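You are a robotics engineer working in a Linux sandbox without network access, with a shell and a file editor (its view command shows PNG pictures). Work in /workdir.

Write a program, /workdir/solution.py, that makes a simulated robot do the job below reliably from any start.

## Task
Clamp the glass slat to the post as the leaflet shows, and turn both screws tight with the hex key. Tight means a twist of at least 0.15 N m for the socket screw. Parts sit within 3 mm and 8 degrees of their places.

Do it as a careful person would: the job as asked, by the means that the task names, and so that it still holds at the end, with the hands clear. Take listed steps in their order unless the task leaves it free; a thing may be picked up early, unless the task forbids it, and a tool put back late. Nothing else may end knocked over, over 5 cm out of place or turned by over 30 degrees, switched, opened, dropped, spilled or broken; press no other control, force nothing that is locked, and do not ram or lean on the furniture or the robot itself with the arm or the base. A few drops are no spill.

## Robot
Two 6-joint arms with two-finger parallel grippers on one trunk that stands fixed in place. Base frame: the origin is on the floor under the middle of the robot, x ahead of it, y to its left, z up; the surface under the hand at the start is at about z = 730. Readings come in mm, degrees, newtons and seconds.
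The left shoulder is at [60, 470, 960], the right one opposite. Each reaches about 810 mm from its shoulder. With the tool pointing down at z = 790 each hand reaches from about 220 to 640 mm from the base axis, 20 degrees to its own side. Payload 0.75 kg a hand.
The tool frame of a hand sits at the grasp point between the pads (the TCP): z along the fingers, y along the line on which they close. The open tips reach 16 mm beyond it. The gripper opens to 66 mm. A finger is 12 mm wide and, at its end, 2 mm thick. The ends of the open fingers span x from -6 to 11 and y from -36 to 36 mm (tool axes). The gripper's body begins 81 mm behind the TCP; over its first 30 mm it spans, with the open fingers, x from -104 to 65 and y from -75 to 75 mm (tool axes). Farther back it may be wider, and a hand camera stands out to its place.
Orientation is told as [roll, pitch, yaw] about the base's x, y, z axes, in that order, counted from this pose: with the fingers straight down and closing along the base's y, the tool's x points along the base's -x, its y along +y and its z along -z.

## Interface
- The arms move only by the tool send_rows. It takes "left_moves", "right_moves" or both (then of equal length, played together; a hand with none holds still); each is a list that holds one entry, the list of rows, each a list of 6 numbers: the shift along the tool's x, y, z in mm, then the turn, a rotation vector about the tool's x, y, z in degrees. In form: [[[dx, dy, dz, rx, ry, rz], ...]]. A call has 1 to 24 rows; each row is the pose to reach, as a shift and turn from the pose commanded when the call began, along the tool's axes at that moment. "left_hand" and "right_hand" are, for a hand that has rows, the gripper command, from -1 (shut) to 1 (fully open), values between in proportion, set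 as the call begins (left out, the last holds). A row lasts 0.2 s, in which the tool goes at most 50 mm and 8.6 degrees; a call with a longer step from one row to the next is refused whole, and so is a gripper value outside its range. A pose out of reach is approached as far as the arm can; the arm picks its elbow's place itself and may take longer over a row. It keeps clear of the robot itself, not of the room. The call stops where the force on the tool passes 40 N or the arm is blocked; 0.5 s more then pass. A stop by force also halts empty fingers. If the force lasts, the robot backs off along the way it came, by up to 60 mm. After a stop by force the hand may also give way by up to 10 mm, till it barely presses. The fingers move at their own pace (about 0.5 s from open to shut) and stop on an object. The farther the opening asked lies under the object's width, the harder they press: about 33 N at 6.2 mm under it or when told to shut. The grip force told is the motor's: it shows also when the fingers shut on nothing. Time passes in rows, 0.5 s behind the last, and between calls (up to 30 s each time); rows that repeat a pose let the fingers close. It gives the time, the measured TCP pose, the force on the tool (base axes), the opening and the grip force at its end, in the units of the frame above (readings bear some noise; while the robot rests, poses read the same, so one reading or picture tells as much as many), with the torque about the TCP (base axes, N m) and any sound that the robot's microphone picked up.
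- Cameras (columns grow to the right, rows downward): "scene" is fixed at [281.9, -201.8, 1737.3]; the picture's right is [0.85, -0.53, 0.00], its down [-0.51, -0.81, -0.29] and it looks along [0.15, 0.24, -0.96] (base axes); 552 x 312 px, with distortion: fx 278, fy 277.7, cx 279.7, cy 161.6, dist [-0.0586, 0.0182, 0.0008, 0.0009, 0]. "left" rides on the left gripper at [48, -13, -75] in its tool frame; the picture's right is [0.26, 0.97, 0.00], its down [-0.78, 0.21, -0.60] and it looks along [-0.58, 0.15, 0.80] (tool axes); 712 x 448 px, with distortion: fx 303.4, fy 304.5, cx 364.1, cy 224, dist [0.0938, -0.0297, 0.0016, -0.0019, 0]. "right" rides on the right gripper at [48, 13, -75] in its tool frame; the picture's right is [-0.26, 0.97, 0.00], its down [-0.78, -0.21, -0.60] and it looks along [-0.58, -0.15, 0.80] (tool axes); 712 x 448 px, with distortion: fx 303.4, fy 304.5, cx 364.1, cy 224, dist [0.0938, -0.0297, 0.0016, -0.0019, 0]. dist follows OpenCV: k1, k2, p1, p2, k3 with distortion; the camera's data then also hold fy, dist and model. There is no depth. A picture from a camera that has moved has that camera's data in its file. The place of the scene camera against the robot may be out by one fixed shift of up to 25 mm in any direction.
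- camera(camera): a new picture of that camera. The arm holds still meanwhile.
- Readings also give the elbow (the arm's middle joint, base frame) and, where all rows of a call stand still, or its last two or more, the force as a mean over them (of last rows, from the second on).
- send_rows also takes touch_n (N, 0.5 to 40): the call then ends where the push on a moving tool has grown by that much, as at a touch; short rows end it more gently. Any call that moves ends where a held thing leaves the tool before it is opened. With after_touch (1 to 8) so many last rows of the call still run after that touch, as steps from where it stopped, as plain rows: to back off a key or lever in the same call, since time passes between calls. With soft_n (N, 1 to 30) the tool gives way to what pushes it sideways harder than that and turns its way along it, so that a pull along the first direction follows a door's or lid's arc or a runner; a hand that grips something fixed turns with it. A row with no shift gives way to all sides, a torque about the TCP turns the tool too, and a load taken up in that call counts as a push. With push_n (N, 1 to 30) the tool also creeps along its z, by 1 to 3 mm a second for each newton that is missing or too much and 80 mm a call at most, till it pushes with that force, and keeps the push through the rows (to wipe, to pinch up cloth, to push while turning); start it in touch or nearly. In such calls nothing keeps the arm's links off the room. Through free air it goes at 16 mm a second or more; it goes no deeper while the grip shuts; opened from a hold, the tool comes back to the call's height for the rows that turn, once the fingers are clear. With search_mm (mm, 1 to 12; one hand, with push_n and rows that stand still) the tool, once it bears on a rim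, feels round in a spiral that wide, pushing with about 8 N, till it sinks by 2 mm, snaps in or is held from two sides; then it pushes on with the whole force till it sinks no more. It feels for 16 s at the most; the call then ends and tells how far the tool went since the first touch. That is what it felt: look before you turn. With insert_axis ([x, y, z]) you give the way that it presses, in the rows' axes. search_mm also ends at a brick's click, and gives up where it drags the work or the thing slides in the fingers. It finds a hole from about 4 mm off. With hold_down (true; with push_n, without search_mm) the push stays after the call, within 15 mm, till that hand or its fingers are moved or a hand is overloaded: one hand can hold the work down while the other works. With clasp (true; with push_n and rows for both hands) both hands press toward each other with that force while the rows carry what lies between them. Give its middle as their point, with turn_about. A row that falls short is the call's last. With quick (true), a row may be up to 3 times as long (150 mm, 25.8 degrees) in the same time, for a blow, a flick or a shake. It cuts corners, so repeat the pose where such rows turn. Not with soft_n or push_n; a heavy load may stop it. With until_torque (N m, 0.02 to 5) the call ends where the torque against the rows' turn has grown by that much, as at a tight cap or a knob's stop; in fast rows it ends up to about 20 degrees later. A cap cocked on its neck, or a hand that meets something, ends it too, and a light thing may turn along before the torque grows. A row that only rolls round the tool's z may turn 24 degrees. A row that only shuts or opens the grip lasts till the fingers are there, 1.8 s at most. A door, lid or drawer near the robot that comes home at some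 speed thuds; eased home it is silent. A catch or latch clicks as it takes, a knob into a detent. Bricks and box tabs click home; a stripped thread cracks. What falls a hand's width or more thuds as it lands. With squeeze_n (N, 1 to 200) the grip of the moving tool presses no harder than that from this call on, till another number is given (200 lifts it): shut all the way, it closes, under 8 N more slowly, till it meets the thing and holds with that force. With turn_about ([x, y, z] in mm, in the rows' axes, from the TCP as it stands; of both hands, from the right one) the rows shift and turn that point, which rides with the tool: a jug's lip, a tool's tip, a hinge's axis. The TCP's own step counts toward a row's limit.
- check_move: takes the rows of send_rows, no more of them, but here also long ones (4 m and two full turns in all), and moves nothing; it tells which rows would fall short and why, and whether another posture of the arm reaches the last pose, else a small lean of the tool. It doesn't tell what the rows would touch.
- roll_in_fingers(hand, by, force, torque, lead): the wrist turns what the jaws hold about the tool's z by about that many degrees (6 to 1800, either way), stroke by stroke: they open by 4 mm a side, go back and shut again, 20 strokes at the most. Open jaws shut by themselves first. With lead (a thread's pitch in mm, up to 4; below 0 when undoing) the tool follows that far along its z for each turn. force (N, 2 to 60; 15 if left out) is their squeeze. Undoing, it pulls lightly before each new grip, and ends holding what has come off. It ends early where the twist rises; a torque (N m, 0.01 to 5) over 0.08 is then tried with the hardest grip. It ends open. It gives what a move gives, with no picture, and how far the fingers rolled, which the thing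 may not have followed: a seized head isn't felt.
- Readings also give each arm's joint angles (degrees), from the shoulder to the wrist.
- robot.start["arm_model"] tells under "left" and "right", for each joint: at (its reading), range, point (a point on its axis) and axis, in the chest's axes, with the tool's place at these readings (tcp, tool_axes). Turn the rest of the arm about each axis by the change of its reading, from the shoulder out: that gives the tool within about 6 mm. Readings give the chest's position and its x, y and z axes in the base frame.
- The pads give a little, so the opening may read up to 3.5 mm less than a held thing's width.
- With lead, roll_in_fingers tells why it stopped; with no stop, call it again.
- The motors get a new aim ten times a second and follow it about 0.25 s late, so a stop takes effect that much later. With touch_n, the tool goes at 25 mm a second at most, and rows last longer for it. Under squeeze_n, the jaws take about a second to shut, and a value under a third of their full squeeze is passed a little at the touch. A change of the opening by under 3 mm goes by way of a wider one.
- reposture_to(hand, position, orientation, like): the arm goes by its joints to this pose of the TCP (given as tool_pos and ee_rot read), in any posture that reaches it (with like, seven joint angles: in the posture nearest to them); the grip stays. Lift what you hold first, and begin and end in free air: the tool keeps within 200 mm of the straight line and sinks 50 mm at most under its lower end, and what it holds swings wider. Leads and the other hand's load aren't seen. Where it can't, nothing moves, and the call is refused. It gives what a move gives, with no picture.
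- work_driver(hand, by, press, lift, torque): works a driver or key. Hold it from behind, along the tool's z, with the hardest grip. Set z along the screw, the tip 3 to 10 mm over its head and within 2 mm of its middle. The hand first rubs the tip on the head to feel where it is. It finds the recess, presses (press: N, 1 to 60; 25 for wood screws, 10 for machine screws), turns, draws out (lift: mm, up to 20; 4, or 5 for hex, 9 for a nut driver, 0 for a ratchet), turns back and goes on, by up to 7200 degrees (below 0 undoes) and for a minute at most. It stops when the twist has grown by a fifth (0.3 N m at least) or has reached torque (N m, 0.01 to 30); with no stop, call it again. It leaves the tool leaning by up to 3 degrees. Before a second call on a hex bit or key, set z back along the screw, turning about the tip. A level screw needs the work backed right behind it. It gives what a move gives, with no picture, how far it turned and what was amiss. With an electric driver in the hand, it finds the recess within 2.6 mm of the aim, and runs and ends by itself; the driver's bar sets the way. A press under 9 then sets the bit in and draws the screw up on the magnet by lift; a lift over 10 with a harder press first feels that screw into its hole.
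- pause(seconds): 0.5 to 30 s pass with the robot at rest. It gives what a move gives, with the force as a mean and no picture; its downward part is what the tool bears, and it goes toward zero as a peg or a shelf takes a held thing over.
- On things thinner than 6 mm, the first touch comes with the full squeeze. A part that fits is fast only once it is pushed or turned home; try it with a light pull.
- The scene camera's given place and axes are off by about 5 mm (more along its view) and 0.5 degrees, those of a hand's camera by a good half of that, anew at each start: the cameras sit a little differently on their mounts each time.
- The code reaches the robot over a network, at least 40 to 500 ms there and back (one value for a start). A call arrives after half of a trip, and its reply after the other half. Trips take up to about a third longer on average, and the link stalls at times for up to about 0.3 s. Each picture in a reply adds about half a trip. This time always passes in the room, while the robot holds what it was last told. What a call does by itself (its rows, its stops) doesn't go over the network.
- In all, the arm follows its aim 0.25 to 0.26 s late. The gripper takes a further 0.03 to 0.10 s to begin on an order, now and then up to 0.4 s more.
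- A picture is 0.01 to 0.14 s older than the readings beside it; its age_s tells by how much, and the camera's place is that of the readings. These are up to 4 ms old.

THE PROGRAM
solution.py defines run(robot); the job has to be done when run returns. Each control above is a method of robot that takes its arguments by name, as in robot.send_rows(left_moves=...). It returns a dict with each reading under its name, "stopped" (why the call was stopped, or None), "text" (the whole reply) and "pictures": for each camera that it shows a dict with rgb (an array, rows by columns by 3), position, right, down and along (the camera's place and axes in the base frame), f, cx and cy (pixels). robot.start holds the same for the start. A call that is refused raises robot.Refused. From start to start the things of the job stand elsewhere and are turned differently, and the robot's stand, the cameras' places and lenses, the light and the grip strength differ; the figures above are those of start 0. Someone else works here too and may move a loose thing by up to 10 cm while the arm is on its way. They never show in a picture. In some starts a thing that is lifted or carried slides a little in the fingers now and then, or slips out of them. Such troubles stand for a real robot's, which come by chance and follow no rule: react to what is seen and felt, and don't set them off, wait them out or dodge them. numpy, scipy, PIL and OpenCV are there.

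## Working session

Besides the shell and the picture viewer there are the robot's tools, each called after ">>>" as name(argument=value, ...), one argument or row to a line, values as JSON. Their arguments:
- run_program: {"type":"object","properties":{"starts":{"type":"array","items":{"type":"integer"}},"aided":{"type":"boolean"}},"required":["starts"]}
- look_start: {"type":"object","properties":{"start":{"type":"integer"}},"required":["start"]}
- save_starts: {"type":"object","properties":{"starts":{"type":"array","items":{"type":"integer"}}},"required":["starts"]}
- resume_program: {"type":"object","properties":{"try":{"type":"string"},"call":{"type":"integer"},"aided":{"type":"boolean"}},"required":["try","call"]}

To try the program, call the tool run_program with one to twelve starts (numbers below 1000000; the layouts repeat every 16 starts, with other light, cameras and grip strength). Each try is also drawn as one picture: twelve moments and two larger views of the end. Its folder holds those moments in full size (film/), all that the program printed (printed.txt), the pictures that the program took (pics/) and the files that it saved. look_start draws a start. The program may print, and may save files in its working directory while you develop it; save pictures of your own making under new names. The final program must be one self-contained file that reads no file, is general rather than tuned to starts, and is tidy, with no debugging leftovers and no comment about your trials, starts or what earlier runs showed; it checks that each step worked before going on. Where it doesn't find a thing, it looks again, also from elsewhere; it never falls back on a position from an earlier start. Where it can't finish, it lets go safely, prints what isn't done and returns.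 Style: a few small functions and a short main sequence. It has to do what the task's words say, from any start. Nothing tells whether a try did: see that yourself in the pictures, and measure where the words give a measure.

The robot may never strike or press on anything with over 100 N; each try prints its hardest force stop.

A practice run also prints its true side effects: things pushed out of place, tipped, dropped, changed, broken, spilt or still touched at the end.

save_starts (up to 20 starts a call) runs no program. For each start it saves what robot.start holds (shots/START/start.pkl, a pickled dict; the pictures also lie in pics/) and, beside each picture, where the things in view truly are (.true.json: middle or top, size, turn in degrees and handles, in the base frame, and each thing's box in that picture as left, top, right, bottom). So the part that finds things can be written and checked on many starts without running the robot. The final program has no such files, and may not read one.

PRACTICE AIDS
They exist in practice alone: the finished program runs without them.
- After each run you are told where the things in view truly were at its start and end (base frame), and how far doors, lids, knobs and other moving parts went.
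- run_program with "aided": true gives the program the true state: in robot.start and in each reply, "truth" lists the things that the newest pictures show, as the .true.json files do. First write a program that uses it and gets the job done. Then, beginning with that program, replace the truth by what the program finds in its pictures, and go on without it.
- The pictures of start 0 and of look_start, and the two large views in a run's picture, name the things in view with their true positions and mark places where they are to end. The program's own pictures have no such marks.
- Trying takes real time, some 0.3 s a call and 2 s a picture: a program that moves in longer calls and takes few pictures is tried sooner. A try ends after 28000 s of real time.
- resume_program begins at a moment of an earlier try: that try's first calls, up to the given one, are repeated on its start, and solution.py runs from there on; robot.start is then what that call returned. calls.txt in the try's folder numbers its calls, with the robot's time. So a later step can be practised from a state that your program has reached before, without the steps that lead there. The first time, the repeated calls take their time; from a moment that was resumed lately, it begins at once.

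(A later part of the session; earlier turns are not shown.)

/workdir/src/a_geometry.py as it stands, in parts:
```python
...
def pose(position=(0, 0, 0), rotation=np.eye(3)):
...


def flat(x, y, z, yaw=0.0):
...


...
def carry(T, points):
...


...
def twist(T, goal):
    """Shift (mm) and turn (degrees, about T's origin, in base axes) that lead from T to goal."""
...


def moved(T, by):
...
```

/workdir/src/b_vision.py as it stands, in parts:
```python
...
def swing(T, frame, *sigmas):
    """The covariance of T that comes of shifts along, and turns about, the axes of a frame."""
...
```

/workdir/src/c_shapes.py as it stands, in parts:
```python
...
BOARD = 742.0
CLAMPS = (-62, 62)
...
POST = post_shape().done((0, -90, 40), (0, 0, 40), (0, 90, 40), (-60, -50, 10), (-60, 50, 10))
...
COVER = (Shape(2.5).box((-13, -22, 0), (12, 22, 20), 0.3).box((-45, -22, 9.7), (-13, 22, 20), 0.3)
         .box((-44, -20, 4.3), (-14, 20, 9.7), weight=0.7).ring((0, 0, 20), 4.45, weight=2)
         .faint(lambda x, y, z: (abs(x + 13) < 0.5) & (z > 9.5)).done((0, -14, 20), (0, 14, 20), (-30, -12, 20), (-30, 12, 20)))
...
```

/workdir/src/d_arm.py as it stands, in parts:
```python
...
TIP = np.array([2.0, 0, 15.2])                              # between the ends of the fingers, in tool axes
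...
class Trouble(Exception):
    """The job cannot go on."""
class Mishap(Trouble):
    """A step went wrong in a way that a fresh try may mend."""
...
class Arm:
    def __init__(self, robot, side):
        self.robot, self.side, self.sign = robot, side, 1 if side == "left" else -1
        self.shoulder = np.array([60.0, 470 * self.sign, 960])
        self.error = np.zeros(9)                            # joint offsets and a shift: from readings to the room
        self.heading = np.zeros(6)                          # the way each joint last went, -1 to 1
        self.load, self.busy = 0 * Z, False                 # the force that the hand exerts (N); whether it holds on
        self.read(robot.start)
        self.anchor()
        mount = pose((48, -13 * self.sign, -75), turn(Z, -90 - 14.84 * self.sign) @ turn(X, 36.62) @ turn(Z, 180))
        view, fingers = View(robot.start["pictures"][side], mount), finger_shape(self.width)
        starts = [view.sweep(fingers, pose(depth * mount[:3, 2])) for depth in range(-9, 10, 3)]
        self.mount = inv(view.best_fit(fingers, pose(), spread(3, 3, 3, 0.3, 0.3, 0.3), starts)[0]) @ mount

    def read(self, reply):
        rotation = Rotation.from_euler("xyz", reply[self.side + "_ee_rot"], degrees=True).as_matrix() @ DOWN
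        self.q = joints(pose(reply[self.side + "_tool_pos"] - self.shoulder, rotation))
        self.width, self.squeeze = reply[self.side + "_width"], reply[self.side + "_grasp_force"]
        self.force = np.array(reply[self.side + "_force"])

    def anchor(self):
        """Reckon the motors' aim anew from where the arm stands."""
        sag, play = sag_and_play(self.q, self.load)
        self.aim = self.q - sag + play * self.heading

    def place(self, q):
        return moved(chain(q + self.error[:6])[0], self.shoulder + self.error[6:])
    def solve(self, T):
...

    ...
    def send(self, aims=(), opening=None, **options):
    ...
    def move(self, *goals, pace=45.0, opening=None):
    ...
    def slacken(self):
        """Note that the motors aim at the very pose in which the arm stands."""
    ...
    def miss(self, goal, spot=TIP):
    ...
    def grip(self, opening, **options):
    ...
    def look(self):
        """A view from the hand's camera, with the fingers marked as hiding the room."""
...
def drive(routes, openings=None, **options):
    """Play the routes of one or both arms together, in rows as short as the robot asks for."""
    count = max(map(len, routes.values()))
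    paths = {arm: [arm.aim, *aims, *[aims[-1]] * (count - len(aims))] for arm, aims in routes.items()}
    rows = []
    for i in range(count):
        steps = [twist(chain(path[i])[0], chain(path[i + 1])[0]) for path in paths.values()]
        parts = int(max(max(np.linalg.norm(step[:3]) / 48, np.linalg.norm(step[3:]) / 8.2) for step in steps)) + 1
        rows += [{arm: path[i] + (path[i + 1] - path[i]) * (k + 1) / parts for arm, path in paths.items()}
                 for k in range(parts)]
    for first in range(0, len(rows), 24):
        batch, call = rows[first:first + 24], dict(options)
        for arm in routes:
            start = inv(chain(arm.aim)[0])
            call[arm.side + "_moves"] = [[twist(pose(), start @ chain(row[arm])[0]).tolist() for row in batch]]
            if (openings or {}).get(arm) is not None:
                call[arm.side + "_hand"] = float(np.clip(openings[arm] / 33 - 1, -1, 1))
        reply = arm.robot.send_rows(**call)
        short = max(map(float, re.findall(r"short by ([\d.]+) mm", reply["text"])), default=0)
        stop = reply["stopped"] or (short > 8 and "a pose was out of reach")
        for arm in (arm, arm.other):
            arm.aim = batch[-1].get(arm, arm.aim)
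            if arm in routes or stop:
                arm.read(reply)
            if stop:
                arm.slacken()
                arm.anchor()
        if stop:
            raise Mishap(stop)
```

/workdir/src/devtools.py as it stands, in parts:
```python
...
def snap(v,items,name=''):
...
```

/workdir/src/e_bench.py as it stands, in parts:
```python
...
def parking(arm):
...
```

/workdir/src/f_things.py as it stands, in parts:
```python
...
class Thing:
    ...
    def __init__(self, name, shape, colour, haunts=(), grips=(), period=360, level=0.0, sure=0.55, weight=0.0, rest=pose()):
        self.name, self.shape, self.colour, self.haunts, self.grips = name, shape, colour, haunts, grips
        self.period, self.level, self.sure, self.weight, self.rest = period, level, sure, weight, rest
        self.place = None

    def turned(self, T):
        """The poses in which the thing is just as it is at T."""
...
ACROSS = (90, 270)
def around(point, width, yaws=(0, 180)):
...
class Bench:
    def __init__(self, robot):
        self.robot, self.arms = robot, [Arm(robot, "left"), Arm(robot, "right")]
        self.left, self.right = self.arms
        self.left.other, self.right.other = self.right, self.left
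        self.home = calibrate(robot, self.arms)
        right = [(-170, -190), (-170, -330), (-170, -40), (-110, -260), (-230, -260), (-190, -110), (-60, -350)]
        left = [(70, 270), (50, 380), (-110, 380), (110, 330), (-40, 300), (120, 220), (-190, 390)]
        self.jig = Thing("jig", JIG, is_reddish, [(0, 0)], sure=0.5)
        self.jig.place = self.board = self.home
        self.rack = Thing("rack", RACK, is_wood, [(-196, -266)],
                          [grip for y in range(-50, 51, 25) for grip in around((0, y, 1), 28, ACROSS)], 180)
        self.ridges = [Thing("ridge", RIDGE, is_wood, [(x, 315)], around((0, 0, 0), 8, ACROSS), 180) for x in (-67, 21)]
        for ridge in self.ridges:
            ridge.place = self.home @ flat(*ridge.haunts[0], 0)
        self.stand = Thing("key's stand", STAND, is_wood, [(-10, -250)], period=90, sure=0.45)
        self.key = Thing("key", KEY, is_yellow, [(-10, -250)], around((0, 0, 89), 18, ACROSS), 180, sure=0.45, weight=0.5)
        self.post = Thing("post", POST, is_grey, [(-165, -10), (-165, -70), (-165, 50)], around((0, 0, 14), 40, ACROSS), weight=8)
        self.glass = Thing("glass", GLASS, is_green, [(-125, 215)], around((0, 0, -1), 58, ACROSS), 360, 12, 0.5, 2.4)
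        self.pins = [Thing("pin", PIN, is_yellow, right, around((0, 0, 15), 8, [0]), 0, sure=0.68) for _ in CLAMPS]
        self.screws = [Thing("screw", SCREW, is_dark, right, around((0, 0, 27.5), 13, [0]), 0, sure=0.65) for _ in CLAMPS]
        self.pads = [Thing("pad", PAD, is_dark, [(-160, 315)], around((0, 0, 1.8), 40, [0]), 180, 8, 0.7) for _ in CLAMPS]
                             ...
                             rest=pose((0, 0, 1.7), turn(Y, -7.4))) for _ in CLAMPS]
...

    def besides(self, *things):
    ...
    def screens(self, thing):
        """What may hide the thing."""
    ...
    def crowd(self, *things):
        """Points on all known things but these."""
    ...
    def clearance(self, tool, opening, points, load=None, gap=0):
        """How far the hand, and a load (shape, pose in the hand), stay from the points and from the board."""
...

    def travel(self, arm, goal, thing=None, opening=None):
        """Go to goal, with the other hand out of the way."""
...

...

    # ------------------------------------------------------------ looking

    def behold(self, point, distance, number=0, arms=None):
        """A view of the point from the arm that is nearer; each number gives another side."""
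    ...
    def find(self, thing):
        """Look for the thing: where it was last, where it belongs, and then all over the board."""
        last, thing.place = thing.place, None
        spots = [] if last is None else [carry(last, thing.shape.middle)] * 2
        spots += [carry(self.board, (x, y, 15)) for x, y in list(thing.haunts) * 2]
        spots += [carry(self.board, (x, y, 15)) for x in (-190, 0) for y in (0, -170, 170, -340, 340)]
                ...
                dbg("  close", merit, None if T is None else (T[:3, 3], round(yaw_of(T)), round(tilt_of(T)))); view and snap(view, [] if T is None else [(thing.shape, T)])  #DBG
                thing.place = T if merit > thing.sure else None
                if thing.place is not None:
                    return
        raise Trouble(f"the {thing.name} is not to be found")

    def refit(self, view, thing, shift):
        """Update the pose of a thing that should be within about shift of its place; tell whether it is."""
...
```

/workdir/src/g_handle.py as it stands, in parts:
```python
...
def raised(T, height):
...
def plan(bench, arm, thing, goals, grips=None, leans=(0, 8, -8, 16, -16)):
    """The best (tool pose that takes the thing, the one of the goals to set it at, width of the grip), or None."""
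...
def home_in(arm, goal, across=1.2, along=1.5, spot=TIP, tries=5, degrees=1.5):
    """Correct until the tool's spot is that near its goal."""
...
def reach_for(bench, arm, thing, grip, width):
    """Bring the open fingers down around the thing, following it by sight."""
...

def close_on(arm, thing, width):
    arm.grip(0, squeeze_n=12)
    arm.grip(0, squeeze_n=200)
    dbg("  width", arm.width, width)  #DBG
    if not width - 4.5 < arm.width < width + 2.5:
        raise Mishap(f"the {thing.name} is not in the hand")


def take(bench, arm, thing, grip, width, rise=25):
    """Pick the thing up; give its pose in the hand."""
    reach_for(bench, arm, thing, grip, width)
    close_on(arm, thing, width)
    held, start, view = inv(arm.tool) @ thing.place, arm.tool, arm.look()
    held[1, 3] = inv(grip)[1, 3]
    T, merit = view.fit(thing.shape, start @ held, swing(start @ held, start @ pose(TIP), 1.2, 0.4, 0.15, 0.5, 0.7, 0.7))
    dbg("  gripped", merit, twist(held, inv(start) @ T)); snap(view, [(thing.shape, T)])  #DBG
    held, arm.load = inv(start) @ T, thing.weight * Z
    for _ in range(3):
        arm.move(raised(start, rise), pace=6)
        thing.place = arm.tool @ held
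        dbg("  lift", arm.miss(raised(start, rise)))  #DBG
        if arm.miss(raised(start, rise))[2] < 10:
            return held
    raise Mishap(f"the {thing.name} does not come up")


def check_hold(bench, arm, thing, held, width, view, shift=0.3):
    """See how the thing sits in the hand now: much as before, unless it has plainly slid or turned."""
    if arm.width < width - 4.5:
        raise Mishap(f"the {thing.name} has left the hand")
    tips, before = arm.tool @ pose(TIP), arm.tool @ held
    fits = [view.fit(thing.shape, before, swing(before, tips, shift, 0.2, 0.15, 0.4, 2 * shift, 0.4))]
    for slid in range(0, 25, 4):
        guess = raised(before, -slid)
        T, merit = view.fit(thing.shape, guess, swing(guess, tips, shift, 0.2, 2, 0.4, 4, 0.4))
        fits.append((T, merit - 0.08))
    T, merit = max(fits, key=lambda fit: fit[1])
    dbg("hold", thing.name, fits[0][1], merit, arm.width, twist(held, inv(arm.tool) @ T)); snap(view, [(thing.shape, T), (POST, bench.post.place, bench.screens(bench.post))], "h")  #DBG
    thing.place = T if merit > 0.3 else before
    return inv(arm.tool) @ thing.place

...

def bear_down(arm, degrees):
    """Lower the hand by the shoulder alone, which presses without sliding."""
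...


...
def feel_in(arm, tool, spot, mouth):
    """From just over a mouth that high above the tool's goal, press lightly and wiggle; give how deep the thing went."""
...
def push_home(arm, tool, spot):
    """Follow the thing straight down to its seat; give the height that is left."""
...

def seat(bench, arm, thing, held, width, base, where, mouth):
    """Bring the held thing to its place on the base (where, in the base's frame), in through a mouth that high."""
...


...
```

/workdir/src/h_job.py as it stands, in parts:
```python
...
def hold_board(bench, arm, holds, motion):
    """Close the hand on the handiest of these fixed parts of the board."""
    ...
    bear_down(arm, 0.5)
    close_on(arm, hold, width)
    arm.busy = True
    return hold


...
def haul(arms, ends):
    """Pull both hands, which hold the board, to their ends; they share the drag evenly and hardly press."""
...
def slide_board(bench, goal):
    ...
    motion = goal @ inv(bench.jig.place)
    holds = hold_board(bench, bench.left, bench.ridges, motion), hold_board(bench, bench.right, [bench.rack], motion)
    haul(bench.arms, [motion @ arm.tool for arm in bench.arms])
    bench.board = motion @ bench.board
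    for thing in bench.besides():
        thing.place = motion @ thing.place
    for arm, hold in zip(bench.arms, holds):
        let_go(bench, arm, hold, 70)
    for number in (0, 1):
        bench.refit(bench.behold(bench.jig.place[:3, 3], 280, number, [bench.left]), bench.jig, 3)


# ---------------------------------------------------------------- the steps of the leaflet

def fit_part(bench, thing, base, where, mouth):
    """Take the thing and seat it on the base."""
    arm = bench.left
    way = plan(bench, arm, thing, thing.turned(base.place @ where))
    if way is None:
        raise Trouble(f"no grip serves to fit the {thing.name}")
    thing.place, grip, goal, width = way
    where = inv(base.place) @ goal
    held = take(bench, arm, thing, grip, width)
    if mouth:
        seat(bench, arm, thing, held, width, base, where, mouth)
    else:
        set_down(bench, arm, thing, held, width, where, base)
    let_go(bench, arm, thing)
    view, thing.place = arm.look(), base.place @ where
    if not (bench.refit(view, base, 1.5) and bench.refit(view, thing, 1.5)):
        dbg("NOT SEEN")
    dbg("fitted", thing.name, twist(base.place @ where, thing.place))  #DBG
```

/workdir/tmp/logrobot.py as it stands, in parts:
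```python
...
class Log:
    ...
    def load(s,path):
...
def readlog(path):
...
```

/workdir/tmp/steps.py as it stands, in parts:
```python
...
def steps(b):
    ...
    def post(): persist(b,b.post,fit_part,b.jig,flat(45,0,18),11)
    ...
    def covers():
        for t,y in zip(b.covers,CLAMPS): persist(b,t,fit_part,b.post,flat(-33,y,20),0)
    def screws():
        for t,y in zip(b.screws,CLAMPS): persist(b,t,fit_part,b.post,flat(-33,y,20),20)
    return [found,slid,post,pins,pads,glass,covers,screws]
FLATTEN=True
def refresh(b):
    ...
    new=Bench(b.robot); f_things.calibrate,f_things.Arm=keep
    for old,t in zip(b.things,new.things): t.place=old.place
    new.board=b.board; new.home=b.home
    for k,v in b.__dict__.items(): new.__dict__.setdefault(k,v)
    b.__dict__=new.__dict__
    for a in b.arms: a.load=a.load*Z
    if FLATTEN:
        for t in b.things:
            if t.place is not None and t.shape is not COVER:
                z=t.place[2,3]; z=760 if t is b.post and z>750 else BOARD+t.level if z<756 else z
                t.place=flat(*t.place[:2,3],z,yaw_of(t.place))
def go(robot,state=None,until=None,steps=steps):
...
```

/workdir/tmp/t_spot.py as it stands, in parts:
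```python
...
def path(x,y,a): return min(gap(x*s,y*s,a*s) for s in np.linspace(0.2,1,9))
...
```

```bash
cd /workdir; cat src/c_shapes.py src/e_bench.py src/devtools.py; cat tmp/logrobot.py; cat tmp/d.sh tmp/lg.py tmp/vs.py
```

```text
from b_vision import *

# ---------------------------------------------------------------- the things (x away from the robot as assembled)

BOARD = 742.0
CLAMPS = (-62, 62)


def jig_shape():
    shape = Shape(6).box((-85, -145, 0), (85, 145, 18), 2.2)
    shape.spacing = 4
    for side in (-1, 1):
        for x0, x1, y0, y1, top in ((-57.5, -44.5, 47.6, 76.5, 34), (10.4, 24.5, 92, 112, 29),
                                    (65.5, 79.6, 92, 112, 29), (31, 59, 115.7, 131.6, 29)):
            shape.box((x0, min(side * y0, side * y1), 18), (x1, max(side * y0, side * y1), top), weight=0.6)
    return shape


def post_shape():
    shape = Shape(5).box((-20, -115, 0), (20, 115, 40), 1.9)
    shape.spacing = 3
    for y in CLAMPS:
        shape.box((-45.9, y - 21.9, 0), (-20, y + 21.9, 20), 0.3).box((-77.9, y - 21.9, 0), (-46, y + 21.9, 10), 0.3)
        shape.ring((-33, y, 20), 4.2).ring((-62, y, 10), 4.4)
    return shape


def finger_shape(width):
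    shape = Shape()
    for side in (-1, 1):
        y = side * width / 2
        shape.line((8.5, y, 15.2), (-1.2, y, 15.2), X, X, count=8, weight=2)
        shape.line((-1.2, y, 15.2), (-19.2, y + side * 4.96, -35), X, X, count=25)
        shape.line((8.5, y + side * 2.3, 15.2), (16.1, y + side * 18.1, -22), X, X, count=25)
    return shape


FINGER_HULLS = [np.array(corners, float) for corners in (
    [(8.5, 0, 15.2), (8.5, 2.3, 15.2), (-1.2, 0, 15.2), (-1.2, 2.3, 15.2), (-19.2, 5, -35), (-27, 7, -57),
     (20, 25, -40), (20, 7, -40), (10, 8, -57)],
    [(22, 6, -42), (22, 27, -42), (25, 6, -50), (25, 27, -50), (25, 6, -58), (25, 27, -58), (20, 6, -64),
     (20, 27, -64), (20, 7, -38), (20, 27, -38), (0, 8, -60)])]
JIG = jig_shape().done(*[(x, y, 18) for x in (-72, -20) for y in (-125, -30, 30, 125)])
POST = post_shape().done((0, -90, 40), (0, 0, 40), (0, 90, 40), (-60, -50, 10), (-60, 50, 10))
PLATE = Shape(6).box((-85, -145, 0), (85, 145, 18), 2.2)
COVER = (Shape(2.5).box((-13, -22, 0), (12, 22, 20), 0.3).box((-45, -22, 9.7), (-13, 22, 20), 0.3)
         .box((-44, -20, 4.3), (-14, 20, 9.7), weight=0.7).ring((0, 0, 20), 4.45, weight=2)
         .faint(lambda x, y, z: (abs(x + 13) < 0.5) & (z > 9.5)).done((0, -14, 20), (0, 14, 20), (-30, -12, 20), (-30, 12, 20)))
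PAD = (Shape(2.5).box((-15, -20, 0), (15, 20, 6)).ring((0, 0, 6), 4.7)
       .done((-9, -13, 6), (9, -13, 6), (-9, 13, 6), (9, 13, 6)))
GLASS = (Shape(4).box((-29, -105, 0), (29, 105, 8)).ring((14.5, -62, 8), 5, weight=2).ring((14.5, 62, 8), 5, weight=2)
         .done(*[(x, y, 8) for x in (-20, 20) for y in (-95, -30, 30, 95)]))
PIN = (Shape(1.5).rod(0, 0, 1.2, 23.8, 3.9).ring((0, 0, 25), 2.85, outer=True, count=12).ring((0, 0, 1), 3.9, -Z, True)
       .done(*[(0, 0, z) for z in (4, 10, 16, 22)]))
SCREW = (Shape(1.5).rod(0, 0, 1, 26, 3.9).rod(0, 0, 26, 34, 6.4).ring((0, 0, 34), 6.3, outer=True)
         .ring((0, 0, 0.8), 3.8, -Z, True).done((0, 0, 4), (0, 0, 12), (0, 0, 20), (3, 3, 30), (-3, -3, 30)))
SCREW.blocks.append((np.array([-5.6, -5.6, 26.3]), np.array([5.6, 5.6, 33.7])))
KEY = Shape(2.5).box((-9, -38, 90), (9, 38, 108), 4).rod(0, 0, 0, 90, 3.2).done((0, -28, 99), (0, 0, 99), (0, 28, 99))
STAND = Shape(3).box((-18, -18, 0), (18, 18, 45)).done((-10, -10, 45), (10, 10, 45), (0, 0, 20))
RIDGE = Shape(2).box((-3.9, -17.8, 0), (3.9, 17.8, 4)).done((0, -10, 4), (0, 0, 4), (0, 10, 4))
RACK = Shape(4).box((-14, -65, 0), (14, 65, 11))
for hole in (-45.3, -15.1, 15.1, 45.3):
    RACK.ring((0, hole, 11), 4.2, count=12)
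RACK.done((0, -58, 11), (0, -30, 11), (0, 0, 11), (0, 30, 11), (0, 58, 11))


def is_orange(red, green, blue):
    return (red > 1.85 * green) & (red > 2 * blue)


def is_reddish(red, green, blue):
    return red > 1.45 * green


def is_yellow(red, green, blue):
    return (green > 1.65 * blue) & (green > 0.66 * red)


def is_wood(red, green, blue):
    return (red > 1.4 * blue) & (red < 1.7 * green)


def is_green(red, green, blue):
    return green > 1.12 * red


def is_dark(red, green, blue):
    return (np.maximum(red, green) < 80) & (red < 1.4 * blue)


def is_grey(red, green, blue):
    return (red < 1.5 * blue) & (green < 1.15 * red)
from d_arm import *

# ---------------------------------------------------------------- finding the jig, and gauging the arms by it


def parking(arm):
    return hand_at((330, 480 * arm.sign, 990), -20 * arm.sign)


def vantage(arm, point, distance, yaw, lean=0.0):
    """A pose within reach from which the hand's camera has the point just short of the fingertips."""
    for more in range(0, 60, 5):
        T = hand_at(point, yaw, lean + more, arm.mount[:3, 3] + distance * unit(np.array([-0.33, 0.09 * arm.sign, 1])))
        if arm.strain(T) < 0:
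            return T
    return None


def rough_jig(view):
    """Where the jig's plate covers the most orange and the least of anything else that is lit; or None."""
    votes = np.where(view.tint(is_orange), 1.0, -0.5 * (view.rgb.max(2) > 90) * view.free).astype(np.float32)
    best, grid = (1500, None), square(440, 4)
    for yaw in range(-20, 21, 2):
        points = carry(flat(500, 0, BOARD + 18, yaw), grid)
        plan = view.sample(votes, view.project(points).reshape(221, 221, 2))
        score = cv2.boxFilter(plan, -1, (43, 73), normalize=False)
        best = max(best, (score.max() * 3, flat(*points[score.argmax(), :2], BOARD, yaw)), key=lambda one: one[0])
    return best[1]


def sight_jig(view, guess, shift, degrees, others=()):
    """The jig's pose as the view has it, starting from the outline of its orange plate."""
    doubt, plate = swing(guess, view.camera, *[shift] * 3, *[degrees] * 3), view.only(view.tint(is_orange))
    rough, _ = plate.fit(PLATE, guess, doubt, others, (30, 20, 14, 9), plate.sweep(PLATE, guess, others, 60))
    return view.best_fit(JIG, guess, doubt, (rough, guess), others)


def gauge(mounts, rough, sights):
    """Set the arms' errors and the cameras' tilts so that all sights (arm, joints, jig from the camera) agree."""
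    usual = np.r_[[0.6, 0.4, 0.5, 2.5, 2.5, 2.5, 4, 4, 4, 0.25, 0.25, 0.15] * 2, 30, 30, 3]
    values, arms = np.zeros(27), list(mounts)
    for turn_number in range(8):
        for arm, own in zip(arms, values[:24].reshape(2, 12)):
            arm.error, arm.mount = own[:9], pose(TIP, turn(own[9:], 1)) @ pose(-TIP) @ mounts[arm]
        jig = moved(rough, (*values[24:26], 0, 0, 0, values[26]))
        slopes, misses = [np.diag(1 / usual)], [-values / usual]
        for arm, q, seen in sights:
            tool, slope, first = arm.place(q), np.zeros((6, 27)), 12 * arms.index(arm)
            tilts = np.c_[np.radians(np.cross(tool[:3, :3].T, jig[:3, 3] - carry(tool, TIP))), tool[:3, :3].T].T
            slope[:, first:first + 12] = np.c_[arm.slopes(q, jig[:3, 3]), np.eye(6)[:, :3], tilts]
            slope[:, 24:] = -np.eye(6)[:, [0, 1, 5]]
            miss, noise = twist(tool @ arm.mount @ seen, jig), np.repeat([0.3, 0.1], 3)
            noise = noise * (1 + (turn_number > 2) * (miss / noise / 2) ** 2) ** 0.25
            slopes.append(slope / noise[:, None])
            misses.append(miss / noise)
        values = values + np.linalg.lstsq(np.vstack(slopes), np.concatenate(misses), rcond=None)[0]
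    return jig


def calibrate(robot, arms):
    """Let each hand look at the jig from several sides; give the jig's pose."""
    drive({arm: arm.route(moved(arm.tool, (0, 0, max(0, 1000 - arm.tool[2, 3]))), parking(arm)) for arm in arms})
    jig = rough_jig(View(robot.camera(camera="scene")["pictures"]["scene"]))
    if jig is None:
        raise Trouble("the jig is not to be seen")
    mounts, sights = {arm: arm.mount for arm in arms}, []
    for arm in arms:
        known = 0
        for yaw, lean, distance in ((10, 10, 330), (45, 0, 290), (85, 5, 300), (55, 25, 260), (-20, 15, 280),
                                    (25, -10, 250), (70, 15, 330), (0, 25, 300), (35, 10, 350)):
            stand = vantage(arm, carry(jig, (-20, 30 * arm.sign, 18)), distance, -yaw * arm.sign, lean)
            if stand is None or known >= 6:
                continue
            arm.move(stand)
            view = arm.look()
            seen, found = sight_jig(view, jig, *((5, 1.5) if known else (10, 4)))
            if found < 0.62 and not sights and rough_jig(view) is not None:
                jig = rough_jig(view)
                seen, found = sight_jig(view, jig, 10, 4)
            dbg(arm.side, found, twist(jig, seen))  #DBG
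            if found > 0.62:
                sights.append((arm, arm.q, inv(view.camera) @ seen))
                jig, known = gauge(mounts, jig, sights), known + 1
        if known < 4:
            raise Trouble(f"the {arm.side} camera cannot make out the jig")
        arm.move(parking(arm))
    return jig
import numpy as np,cv2,pickle,os
np.set_printoptions(suppress=True,precision=1,linewidth=220)
ON=[False]; ROBOT=[None]; N=[0]
def dbg(*a):
    if not ON[0]: return
    r=ROBOT[0]
    with open('dbg.txt','a') as f: print(f'[{r.calls}]' if r else '',*[round(float(x),2) if isinstance(x,(float,np.floating)) else x for x in a],file=f)
def snap(v,items,name=''):
    if not ON[0]: return
    from dev import draw
    r=ROBOT[0]; n=r.calls if r else N[0]; N[0]+=1
    cv2.imwrite(f'v{n:04d}{name}.jpg',draw(v,items,2,gamma=.6)[...,::-1],[1,80])
def mark(name,state):
    if not ON[0]: return
    r=ROBOT[0]; dbg('MARK',name); r.save(name,state)
import pickle,cv2,numpy as np,io,os,devtools
class Log:
    """dev wrapper: counts calls, streams replies to log.pk (pictures as png)"""
    def __init__(s,robot,first=0):
        s._r=robot; s.start=robot.start; s.Refused=robot.Refused; s.calls=first; s.f=open('log.pk','wb'); s.truth={}; s.put('start',{},robot.start)
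        devtools.ON[0]=True; devtools.ROBOT[0]=s
    def put(s,name,k,o):
        o=dict(o)
        if o.get('pictures'): o['pictures']={c:{**p,'rgb':cv2.imencode('.jpg',np.ascontiguousarray(p['rgb']),[1,97,cv2.IMWRITE_JPEG_SAMPLING_FACTOR,cv2.IMWRITE_JPEG_SAMPLING_FACTOR_444])[1]} for c,p in o['pictures'].items()}
        pickle.dump((s.calls,name,k,o),s.f); s.f.flush()
    def __getattr__(s,name):
        if name.startswith('__'): raise AttributeError(name)
        f=getattr(s._r,name)
        def call(**k):
            o=f(**k); s.calls+=1; s.put(name,k,o); s.last=o
            if name=='send_rows' and (o['stopped'] or 'push_n' in k or 'short by' in o['text']) or name not in('send_rows','camera'): devtools.dbg('  !',name,o['stopped'],'|',' '.join(l for l in o['text'].split('\n') if not l.startswith(('left_','right_','chest','time','truth','left joints','right joints','stops so far','stopped in')))[:600])
            return o
        return call
    def save(s,name,state):
        class P(pickle.Pickler):
            def persistent_id(_,o): return 'robot' if o is s else None
        P(open(f'state_{s.calls:04d}_{name}.pkl','wb')).dump(state)
    def load(s,path):
        class U(pickle.Unpickler):
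            def persistent_load(_,i): return s
        return U(open(path,'rb')).load()
def readlog(path):
    f=open(path,'rb')
    while True:
        try: n,name,k,o=pickle.load(f)
        except EOFError: return
        for p in (o.get('pictures') or {}).values(): p['rgb']=cv2.imdecode(p['rgb'],1)
        yield n,name,k,o
#!/bin/bash
# d.sh RUN START [from] [to] : dbg lines
f=$(printf "/workdir/runs/%03d_start%s/dbg.txt" $1 $2)
awk -v lo=${3:-0} -v hi=${4:-99999} '{ if (match($0,/^\[[0-9]+\]/)) n=substr($0,2,RLENGTH-2)+0; if (n>=lo && n<=hi) print }' $f | sed 's/array//g; s/  */ /g; s/\[ /[/g; s/ \]/]/g; s/the force on the tool passed its limit/FORCE/; s/(the readings are from after the stop); the commanded pose is now the measured one//' | cut -c1-${W:-420}
import sys,glob; sys.path[:0]=['/workdir/tmp','/workdir/src']
from logrobot import readlog
import numpy as np
np.set_printoptions(suppress=True,precision=1,linewidth=220)
# lg.py RUN start lo hi side [truthname]
d=glob.glob('/workdir/runs/%03d_start%s'%(int(sys.argv[1]),sys.argv[2]))[0]; lo,hi=int(sys.argv[3]),int(sys.argv[4]); s=sys.argv[5]; names=sys.argv[6:]
for n,name,k,o in readlog(d+'/log.pk'):
    if lo<=n<=hi:
        tr=[(t['name'],np.round(t['centre'],1).tolist(),round(t.get('yaw',0),1),round(t.get('tilt',0),1)) for t in (o.get('truth') or []) if any(m in t['name'] for m in names)]
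        if name=='camera': print(n,'cam',*tr); continue
        m=k.get(s+'_moves'); last=np.array(m[0][-1]) if m else None
        print(n,name if name!='send_rows' else len(m[0]) if m else '-',last,'|',np.array(o[s+'_tool_pos']),np.array(o[s+'_ee_rot']),'F',np.array(o[s+'_force']),'w',o[s+'_width'],o[s+'_grasp_force'],(o['stopped'] or '')[:30])
import sys,glob,cv2,numpy as np
# vs.py RUN start list cols [x0 y0 x1 y1] [scale]
d=glob.glob('/workdir/runs/%03d_start%s'%(int(sys.argv[1]),sys.argv[2]))[0]; idx=sys.argv[3].split(','); cols=int(sys.argv[4])
c=[2*int(x) for x in sys.argv[5:9]] or [0,0,1424,896]; k=float(sys.argv[9]) if len(sys.argv)>9 else min(1,1600/cols/(c[2]-c[0]))
ims=[]
for i in idx:
    f=sorted(glob.glob(f'{d}/v*{i}*.jpg'))[0]; im=cv2.resize(cv2.imread(f)[c[1]:c[3],c[0]:c[2]],None,fx=k,fy=k,interpolation=cv2.INTER_AREA); cv2.putText(im,f.split('/')[-1][1:-4],(4,16),0,.55,(0,0,255),2); ims.append(im)
h,w=ims[0].shape[:2]; W=np.zeros((h*((len(ims)+cols-1)//cols),w*cols,3),np.uint8)
for j,i in enumerate(ims): W[j//cols*h:j//cols*h+i.shape[0],j%cols*w:j%cols*w+i.shape[1]]=i[:h,:w]
cv2.imwrite('/workdir/tmp/a.png',W)
```

```bash
cd /workdir; ls runs/033_start0 | head -80; python3 tmp/lg.py 33 0 310 321 left cover; tmp/d.sh 33 0 | tail -20
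```

```text
calls.txt
dbg.txt
film
film.png
log.pk
pics
printed.txt
solution.py
state_0228_pins.pkl
state_0282_pads.pkl
state_0308_glass.pkl
v0170.jpg
v0172.jpg
v0179.jpg
v0183.jpg
v0183h.jpg
v0197.jpg
v0199.jpg
v0201.jpg
v0210.jpg
v0214.jpg
v0214h.jpg
v0228.jpg
v0231.jpg
v0233.jpg
v0239.jpg
v0244.jpg
v0244h.jpg
v0257.jpg
v0259.jpg
v0261.jpg
v0267.jpg
v0271.jpg
v0271h.jpg
v0282.jpg
v0284.jpg
v0286.jpg
v0293.jpg
v0297.jpg
v0297h.jpg
v0308.jpg
v0311.jpg
v0313.jpg
v0319.jpg
310 2 [ 0.  0.  0. -0.  0.  0.] | [385.5 737.6 818.8] [-0.6 -8.6 44.4] F [-4.7 -5.   1.6] w 62.2 0.0 
311 cam ('clamp cover', [472.0, 701.0, 751.0], 139.0, 7) ('clamp cover', [382.0, 720.0, 751.0], -45.0, 7)
312 5 [14.1 -7.8 34.9  0.4  1.6 -0.4] | [387.5 731.6 784. ] [-0.9 -7.8 44.8] F [1.8 1.2 2.5] w 62.2 0.0 
313 cam ('clamp cover', [472.0, 701.0, 751.0], 139.0, 7) ('clamp cover', [382.0, 720.0, 751.0], -45.0, 7)
314 3 [-6.2  0.8 -9.2  0.1 -2.4 -0.2] | [387.  730.5 781.7] [-1.1 -8.2 45.3] F [ 4.6  3.8 -2.9] w 62.2 0.2 
315 5 [ 9.7  2.3 28.2 -0.4  0.8 -0. ] | [386.8 731.9 765.4] [-0.8 -8.7 45.2] F [ 0.6 -0.2  2.3] w 62.2 0.0 
316 3 [-0.3  0.5  1.8  0.  -0.5  0. ] | [386.5 731.4 763.1] [-1.  -9.3 45.1] F [ 0.1 -1.3  3.3] w 62.2 0.0 
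317 3 [0. 0. 0. 0. 0. 0.] | [386.3 731.8 762. ] [-0.9 -9.4 45.2] F [-1.6 -0.7  1.7] w 43.9 10.3 
318 3 [0. 0. 0. 0. 0. 0.] | [386.2 731.9 762. ] [-0.9 -9.4 45.2] F [-1.6 -1.1  1.7] w 43.4 31.9 
319 cam ('clamp cover', [472.0, 701.0, 751.0], 139.0, 7) ('clamp cover', [382.0, 720.0, 751.0], -45.0, 7)
320 5 [-13.4  -1.7 -39.4   0.5  -2.3   0.1] | [386.8 731.9 789.5] [ -1.2 -10.   45.2] F [ 5.8  2.3 -3.4] w 44.1 0.2 
321 6 [-16.8  -3.2 -72.8   0.4  -0.6   0.3] | [389.3 733.4 802.5] [ -1.3 -10.6  45.2] F [1.  0.9 2.7] w 0.0 26.4 stopped in row 3 (left hand): 
[297] refit post 0.32 [-0.04 -0.12 -0.01 -0. -0. 0.33]
[301] hover [1.09 -0.28 -0.79 0.02 -0.2 -0.08]
[302] feel 2.2 [3.11 0.06 5.86 -0.3 -1.19 -0.15] [-4.6 0.8 -0.9]
[304] home [1.74 0.63 0.39 0.07 0.08 0.16] [-2.4 0.9 6.2]
[306] open 66.0 [-4.4 0.8 1.8] [469.77 341.8 792.75]
[307] off [-2.31 0.2 -3.36 0.11 0.63 -0.06]
[308] refit post 0.49 [0.65 -0.19 -0.01 -0.01 0. 0.23]
[308] refit glass 0.78 [-1.52 -1.07 -0.02 0. 0. -0.05]
[308] fitted glass [-2.17 -0.58 -0.01 0.01 -0. -0.27]
[308] MARK glass
[311] refit cover 0.69 [1.68 -5.86 -0.18 -0.83 0.82 0.32]
[313] refit cover 0.7 [0.22 0.73 -0.01 1.24 -1.38 0.12]
[316] reach cover [0.52 1.26 0.25 0.17 0.02 0.07]
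[318] width 43.4 44
[319] gripped 0.33 [-0.4 -0.08 -0.06 -0. -0.29 0.43]
[320] lift [-0.66 -0.25 -2.31 -0.25 0.6 -0.01]
[321] ! send_rows stopped in row 3 (left hand): the held thing left the tool; the commanded pose is now the measured one | 
[321] MISHAP stopped in row 3 (left hand): the held thing left the tool; the commanded pose is now the measured one
[321] CRASH wn dir/src/f_things.py", line 95, in travel rkdir/src/f_things.py", line 115, in hop workdir/src/d_arm.py", line 120, in move workdir/src/d_arm.py", line 117, in send orkdir/src/d_arm.py", line 197, in drive "/workdir/tmp/steps.py", line 44, in go orkdir/tmp/steps.py", line 15, in covers r/src/g_handle.py", line 203, in persist d_arm.Trouble: dev: holding
[321] cpu 10.09
```

```bash
cd /workdir; python3 tmp/vs.py 33 0 0311,0313,0319 3 200 40 520 330; tail -20 runs/033_start0/printed.txt; tail -5 runs/033_start0/calls.txt | cut -c1-400; python3 - <<'E'
import sys; sys.path[:0]=['/workdir/tmp','/workdir/src']
from logrobot import readlog
for n,name,k,o in readlog('runs/033_start0/log.pk'):
    if n in (320,321): print(o['text'][:1500])
E
```

```text
317 532.6 s send_rows
318 533.8 s send_rows
319 533.8 s camera
320 535.5 s send_rows
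321 536.7 s send_rows
time: 535.5
left_tool_pos: [386.8, 731.9, 789.5]
left_ee_rot: [-1.2, -10.0, 45.2]
left_force: [5.8, 2.3, -3.4]
left_moment: [-0.07, 0.16, 0.01]
left_width: 44.1
left_grasp_force: 0.2
left_joint angles: [-38.7, 25.0, 0.0, 112.3, 0.1, 32.7, 6.3]
left_elbow: [200.4, 583.3, 1206.6]
right_tool_pos: [329.6, -482.8, 1013.8]
right_ee_rot: [-0.1, -0.6, 20.9]
right_force: [0.7, -0.3, 0.6]
right_moment: [0.04, 0.0, -0.03]
right_width: 41.6
right_grasp_force: 0.0
right_joint angles: [-2.8, -16.4, 0.0, 116.2, 0.1, 79.7, -23.8]
right_elbow: [33.1, -471.3, 1263.9]
left joints allow a turn about the tool's z of: [180.0, -170.0]
chest position: [0.0, -0.0, 959.9]
chest axes: [[1.0, 0.0, 0.0], [0.0, 1.0, 0.0], [0.0, 0.0, 1.0]]
time: 536.7
left_tool_pos: [389.3, 733.4, 802.5]
left_ee_rot: [-1.3, -10.6, 45.2]
left_force: [1.0, 0.9, 2.7]
left_moment: [-0.12, 0.16, -0.01]
left_width: 0.0
left_grasp_force: 26.4
left_joint angles: [-38.7, 23.3, 0.0, 111.9, 0.2, 34.1, 6.2]
left_elbow: [195.7, 579.2, 1213.3]
right_tool_pos: [329.6, -482.8, 1013.8]
right_ee_rot: [-0.1, -0.6, 20.9]
right_force: [0.2, -0.7, 0.4]
right_moment: [0.02, 0.0, -0.02]
right_width: 41.6
right_grasp_force: 0.0
right_joint angles: [-2.8, -16.4, 0.0, 116.2, 0.1, 79.7, -23.8]
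right_elbow: [33.1, -471.3, 1263.9]
left joints allow a turn about the tool's z of: [180.0, -170.0]
chest position: [0.0, -0.0, 959.9]
chest axes: [[1.0, 0.0, 0.0], [0.0, 1.0, 0.0], [0.0, 0.0, 1.0]]
stopped in row 3 (left hand): the held thing left the tool; the commanded pose is now the measured one
```

View /workdir/tmp/a.png

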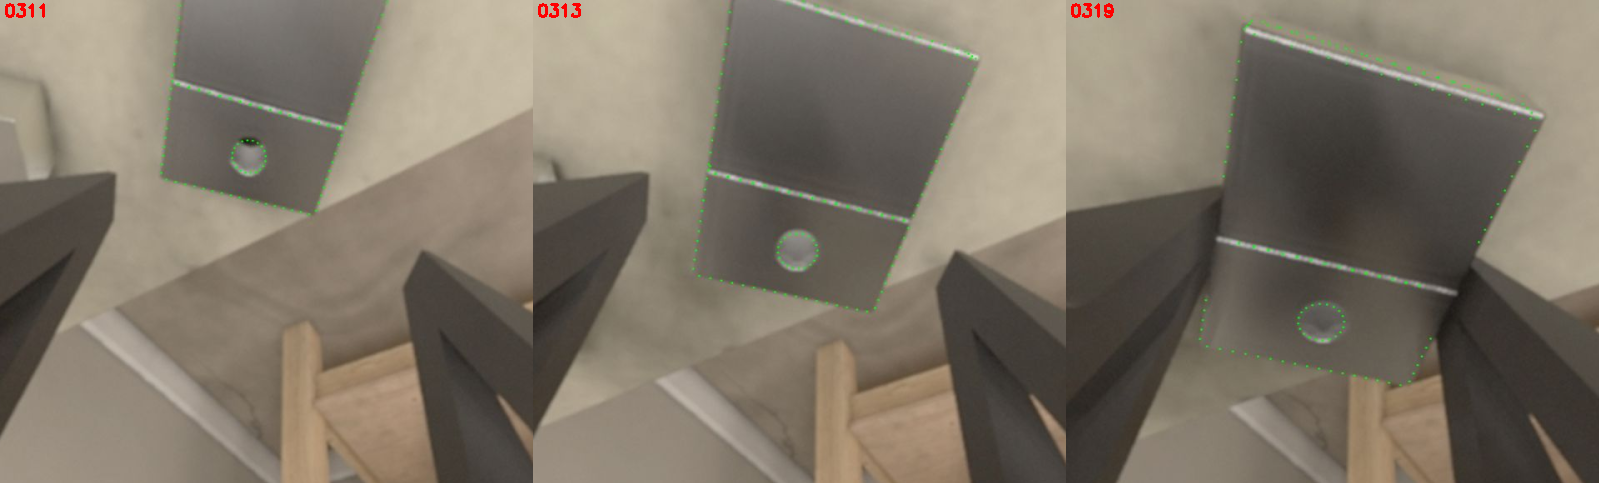

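```bash
cd /workdir; mkdir -p bak/c1; cp src/*.py tmp/steps.py bak/c1/
python3 - <<'E'
import re
def sub(path,a,b,n=1):
    s=open(path).read(); assert a in s,(path,a); open(path,'w').write(s.replace(a,b) if n==0 else s.replace(a,b,n))
d='src/d_arm.py'
sub(d,'''        self.load, self.busy = 0 * Z, False                 # the force that the hand exerts (N); whether it holds on
''','''        self.load = 0 * Z                                   # the force that the hand exerts (N)
        self.cargo, self.held, self.span = None, None, 0    # what it holds, its pose in the hand, its width
''')
sub(d,'''        self.force = np.array(reply[self.side + "_force"])
''','''        self.force = np.array(reply[self.side + "_force"])
        if self.cargo:
            self.cargo.place = self.tool @ self.held

    def hold(self, thing, T):
        """Note that the thing is in the hand, and now at T."""
        self.cargo, self.held, thing.place = thing, inv(self.tool) @ T, T
''')
sub(d,'''        reply = arm.robot.send_rows(**call)
        short = max(map(float, re.findall(r"short by ([\\d.]+) mm", reply["text"])), default=0)
''','''        reply = arm.robot.send_rows(**call)
        short = max(map(float, re.findall(r"short by ([\\d.]+) mm", reply["text"])), default=0)
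''')
f='src/f_things.py'
s=open(f).read()
a=s.index('    def travel('); b=s.index('    # ------------------------------------------------------------ looking')
s=s[:a]+'''    def travel(self, arm, goal, opening=None):
        """Go to goal, with the other hand out of the way."""
        if not arm.other.cargo:
            self.park(arm.other)
        self.hop(arm, goal, opening)

    def park(self, arm):
        if np.linalg.norm(arm.miss(parking(arm))[:3]) > 60:
            self.hop(arm, parking(arm))

    def hop(self, arm, goal, opening=None):
        """Go up, across at a height that clears everything, and down to goal."""
        start, thing, points = arm.tool, arm.cargo, self.crowd(arm.cargo)
        first, last = arm.q, arm.solve(goal)
        hang = carry(start, TIP)[2] - carry(thing.place, thing.shape.points)[:, 2].min() if thing else 0
        for level in np.arange(BOARD + 50 + hang, 1000, 15):
            a, b = (moved(T, (0, 0, max(0, level - carry(T, TIP)[2]))) for T in (start, goal))
            way = [pose(a[:3, 3] + share * (b - a)[:3, 3], arm.place(first + share * (last - first))[:3, :3])
                   for share in np.linspace(0, 1, 20)]
            if min(self.clearance(T, 66, points, thing and (thing.shape, arm.held)) for T in way) > (26 if thing else 18):
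                break
        pace = 28 - 2 * arm.load[2] if thing else 45
        if a[2, 3] > start[2, 3] + 3:
            arm.move(a, pace=pace / 2)
        arm.move(b, b, goal, pace=pace, opening=opening)

'''+s[b:]
s=s.replace('around((0, 0, 15), 8, [0])','around((0, 0, 12), 8, [0])').replace('around((0, 0, 27.5), 13, [0])','around((0, 0, 24.5), 13, [0])')
s=s.replace('''around((0, 0, 89), 18, ACROSS), 180''','''around((0, -2, 87), 18, [90]), 180''')
s=s.replace('''        last, thing.place = thing.place, None
        spots = [] if last is None else [carry(last, thing.shape.middle)] * 2
''','''        last = thing.place
        spots = [] if last is None else [np.r_[carry(last, thing.shape.middle)[:2], BOARD + thing.shape.middle[2]]] * 2
''')
s=s.replace('''                thing.place = T if merit > thing.sure else None
                if thing.place is not None:
                    return
''','''                thing.place = T if merit > thing.sure else last
                if merit > thing.sure:
                    return
''')
s=s.replace("        self.place = None\n","        self.place = self.origin = None\n")
open(f,'w').write(s)

g='src/g_handle.py'
s=open(g).read()
a=s.index('def close_on('); b=s.index('def bear_down(')
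s=s[:a]+'''def close_on(arm, thing, width):
    arm.grip(0, squeeze_n=12)
    arm.grip(0, squeeze_n=200)
    dbg("  width", arm.width, width)  #DBG
    if not width - 4.5 < arm.width < width + 2.5:
        raise Mishap(f"the {thing.name} is not in the hand")
    arm.hold(thing, thing.place)
    arm.span = arm.width


def take(bench, arm, thing, grip, width, rise=25):
    """Pick the thing up."""
    reach_for(bench, arm, thing, grip, width)
    thing.origin = thing.place
    close_on(arm, thing, width)
    arm.held[1, 3] = inv(grip)[1, 3]
    view, guess = arm.look(), arm.tool @ arm.held
    T, merit = view.fit(thing.shape, guess, swing(guess, arm.tool @ pose(TIP), 1.2, 0.4, 0.15, 0.5, 0.7, 0.7))
    dbg("  gripped", merit, twist(arm.held, inv(arm.tool) @ T)); snap(view, [(thing.shape, T)])  #DBG
    arm.hold(thing, T)
    arm.load, goal = thing.weight * Z, raised(arm.tool, rise)
    for _ in range(3):
        arm.move(goal, pace=6)
        dbg("  lift", arm.miss(goal))  #DBG
        if arm.miss(goal)[2] < 10:
            return
    raise Mishap(f"the {thing.name} does not come up")


def check_hold(bench, arm, view, shift=0.3):
    """See how the thing sits in the hand now: much as before, unless it has plainly slid or turned."""
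    thing, tips = arm.cargo, arm.tool @ pose(TIP)
    if arm.width < arm.span - 3:
        raise Mishap(f"the {thing.name} has left the hand")
    fits = [view.fit(thing.shape, thing.place, swing(thing.place, tips, shift, 0.2, 0.15, 0.4, 2 * shift, 0.4))]
    for slid in range(0, 25, 4):
        guess = raised(thing.place, -slid)
        T, merit = view.fit(thing.shape, guess, swing(guess, tips, shift, 0.2, 2, 0.4, 4, 0.4))
        fits.append((T, merit - 0.08))
    T, merit = max(fits, key=lambda fit: fit[1])
    dbg("hold", thing.name, fits[0][1], merit, arm.width, twist(arm.held, inv(arm.tool) @ T)); snap(view, [(thing.shape, T), (POST, bench.post.place, bench.screens(bench.post))], "h")  #DBG
    if merit > 0.3:
        arm.hold(thing, T)


def let_go(bench, arm, rise=45):
    """Take the strain off the arm, open the fingers as far as there is room and draw them off upward."""
    points, arm.cargo, arm.load = bench.crowd(arm.cargo), None, 0 * Z
    arm.send([arm.q] * 2)
    arm.slacken()
    openings = [min(66, arm.width + more) for more in (26, 18, 12)]
    arm.grip(next((opening for opening in openings if bench.clearance(arm.tool, opening, points, gap=arm.width) > 1), min(66, arm.width + 8)))
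    dbg("  open", arm.width, arm.force, arm.tool[:3, 3])  #DBG
    goal = raised(arm.tool, rise)
    arm.move(goal, pace=5)
    dbg("  off", arm.miss(goal))  #DBG


'''+s[b:]
a=s.index('def seat(')
s=s[:a]+'''def present(bench, arm, base, where, height, aside=0.0, doubt=0.3):
    """Bring the held thing that high over its place (where, in the base's frame), looking at both on the way;
    give the tool's pose that will set it there."""
    def tool(height):
        return base.place @ flat(aside, 0, height) @ where @ inv(arm.held)

    bench.travel(arm, tool(height + 22))
    for last in (False, True):
        view = arm.look()
        check_hold(bench, arm, view, doubt)
        bench.refit(view, base, 1.5)
        if not last:
            arm.move(tool(height), pace=6)
    return base.place @ where @ inv(arm.held)


def seat(bench, arm, base, where, mouth):
    """Bring the held thing to its place on the base, in through a mouth that high."""
    thing = arm.cargo
    for attempt in range(4):
        tool = present(bench, arm, base, where, *((24, -4) if thing.shape is COVER else (mouth + 10, 0)), 1.5 if attempt else 0.3)
        spot = arm.held[:3, 3]
        depth = feel_in(arm, tool, spot, mouth)
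        if depth > min(2.5, mouth / 2) and push_home(arm, tool, spot) < 2:
            return
        if thing.period == 0 and depth <= 2.5:
            arm.hold(thing, raised(thing.place, depth))
        arm.move(raised(arm.tool, mouth + 10 + arm.miss(tool)[2]), pace=4)
    raise Mishap(f"the {thing.name} does not go in")


def set_down(bench, arm, goal):
    """Stand the held thing at goal, on something flat, and let go."""
    bench.travel(arm, raised(goal @ inv(arm.held), 30))
    check_hold(bench, arm, arm.look(), 1.5)
    tool, spot = goal @ inv(arm.held), arm.held[:3, 3]
    arm.move(raised(tool, 3), pace=4)
    home_in(arm, raised(tool, 3), 2, 1.5, spot, 4)
    push_home(arm, tool, spot)
    let_go(bench, arm)


def empty_hands(bench):
    """After a mishap, put back what a hand still holds, and draw the hands off."""
    for arm in bench.arms:
        for _ in range(3):
            try:
                if arm.cargo and arm.cargo.origin is not None and arm.width > arm.span - 3:
                    set_down(bench, arm, arm.cargo.origin)
                elif arm.cargo or carry(arm.tool, TIP)[2] < BOARD + 120:
                    let_go(bench, arm)
                break
            except Mishap as mishap:
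                dbg("MISHAP in recovery", mishap)  #DBG
                continue


def persist(bench, thing, step, *args, tries=5):
    """Do a step with a thing; after a mishap, let go, find the thing again and start over."""
    for attempt in range(tries):
        try:
            if attempt:
                bench.find(thing)
            return step(bench, thing, *args)
        except Mishap as mishap:
            dbg("MISHAP", mishap)  #DBG
            reason = mishap
            empty_hands(bench)
    raise Trouble(str(reason))
'''
open(g,'w').write(s)

h='src/h_job.py'
s=open(h).read()
s=s.replace('''    close_on(arm, hold, width)
    arm.busy = True
    return hold
''','''    close_on(arm, hold, width)
''')
a=s.index('    holds = hold_board(')
s=s[:a]+'''    hold_board(bench, bench.left, bench.ridges, motion)
    hold_board(bench, bench.right, [bench.rack], motion)
    places = {thing: motion @ thing.place for thing in bench.besides()}
    haul(bench.arms, [motion @ arm.tool for arm in bench.arms])
    bench.board = motion @ bench.board
    for thing, place in places.items():
        thing.place = place
    for arm in bench.arms:
        arm.hold(arm.cargo, arm.cargo.place)
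        let_go(bench, arm, 70)
    for number in (0, 1):
        bench.refit(bench.behold(bench.jig.place[:3, 3], 280, number, [bench.left]), bench.jig, 3)


# ---------------------------------------------------------------- the steps of the leaflet

def fit_part(bench, thing, base, where, mouth):
    """Take the thing and seat it on the base."""
    arm = bench.left
    way = plan(bench, arm, thing, thing.turned(base.place @ where))
    if way is None:
        raise Trouble(f"no grip serves to fit the {thing.name}")
    thing.place, grip, goal, width = way
    where = inv(base.place) @ goal
    take(bench, arm, thing, grip, width)
    seat(bench, arm, base, where, mouth)
    let_go(bench, arm)
    view, thing.place = arm.look(), base.place @ where
    if not (bench.refit(view, base, 1.5) and bench.refit(view, thing, 1.5)):
        dbg("NOT SEEN")
    dbg("fitted", thing.name, twist(base.place @ where, thing.place))  #DBG
'''
open(h,'w').write(s)
t='tmp/steps.py'
sub(t,"flat(-33,y,20),0)","flat(-33,y,20),3.5)")
sub(t,"for t,y in zip(b.screws,CLAMPS): persist(b,t,fit_part,b.post,flat(-33,y,20),20)","for t,c in zip(b.screws,b.covers): persist(b,t,fit_part,c,pose(),20)")
sub(t,"    for a in b.arms: a.load=a.load*Z\n","    for a in b.arms:\n        a.load=a.load*Z\n        if not hasattr(a,'cargo'): a.cargo,a.held,a.span=None,None,0\n        if a.cargo: a.cargo=b.things[olds.index(a.cargo)]\n")
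sub(t,"    for old,t in zip(b.things,new.things): t.place=old.place\n","    olds=b.things\n    for old,t in zip(b.things,new.things): t.place=old.place; t.origin=getattr(old,'origin',None)\n")
E
cat > solution.py <<'E'
import sys; sys.path[:0]=['/workdir/tmp','/workdir/src']
from steps import *
def run(robot): go(robot,'033_start0/state_0308_glass')
E
sed -i 's/^FLATTEN=True/FLATTEN=False/' tmp/steps.py; python3 -c "import solution"; head -3 runs/033_start0/calls.txt; grep -n "^308 \|^309 " runs/033_start0/calls.txt
```

```text
1 4.0 s send_rows
2 4.1 s camera
3 7.8 s send_rows
308:308 517.1 s camera
309:309 522.9 s send_rows
```

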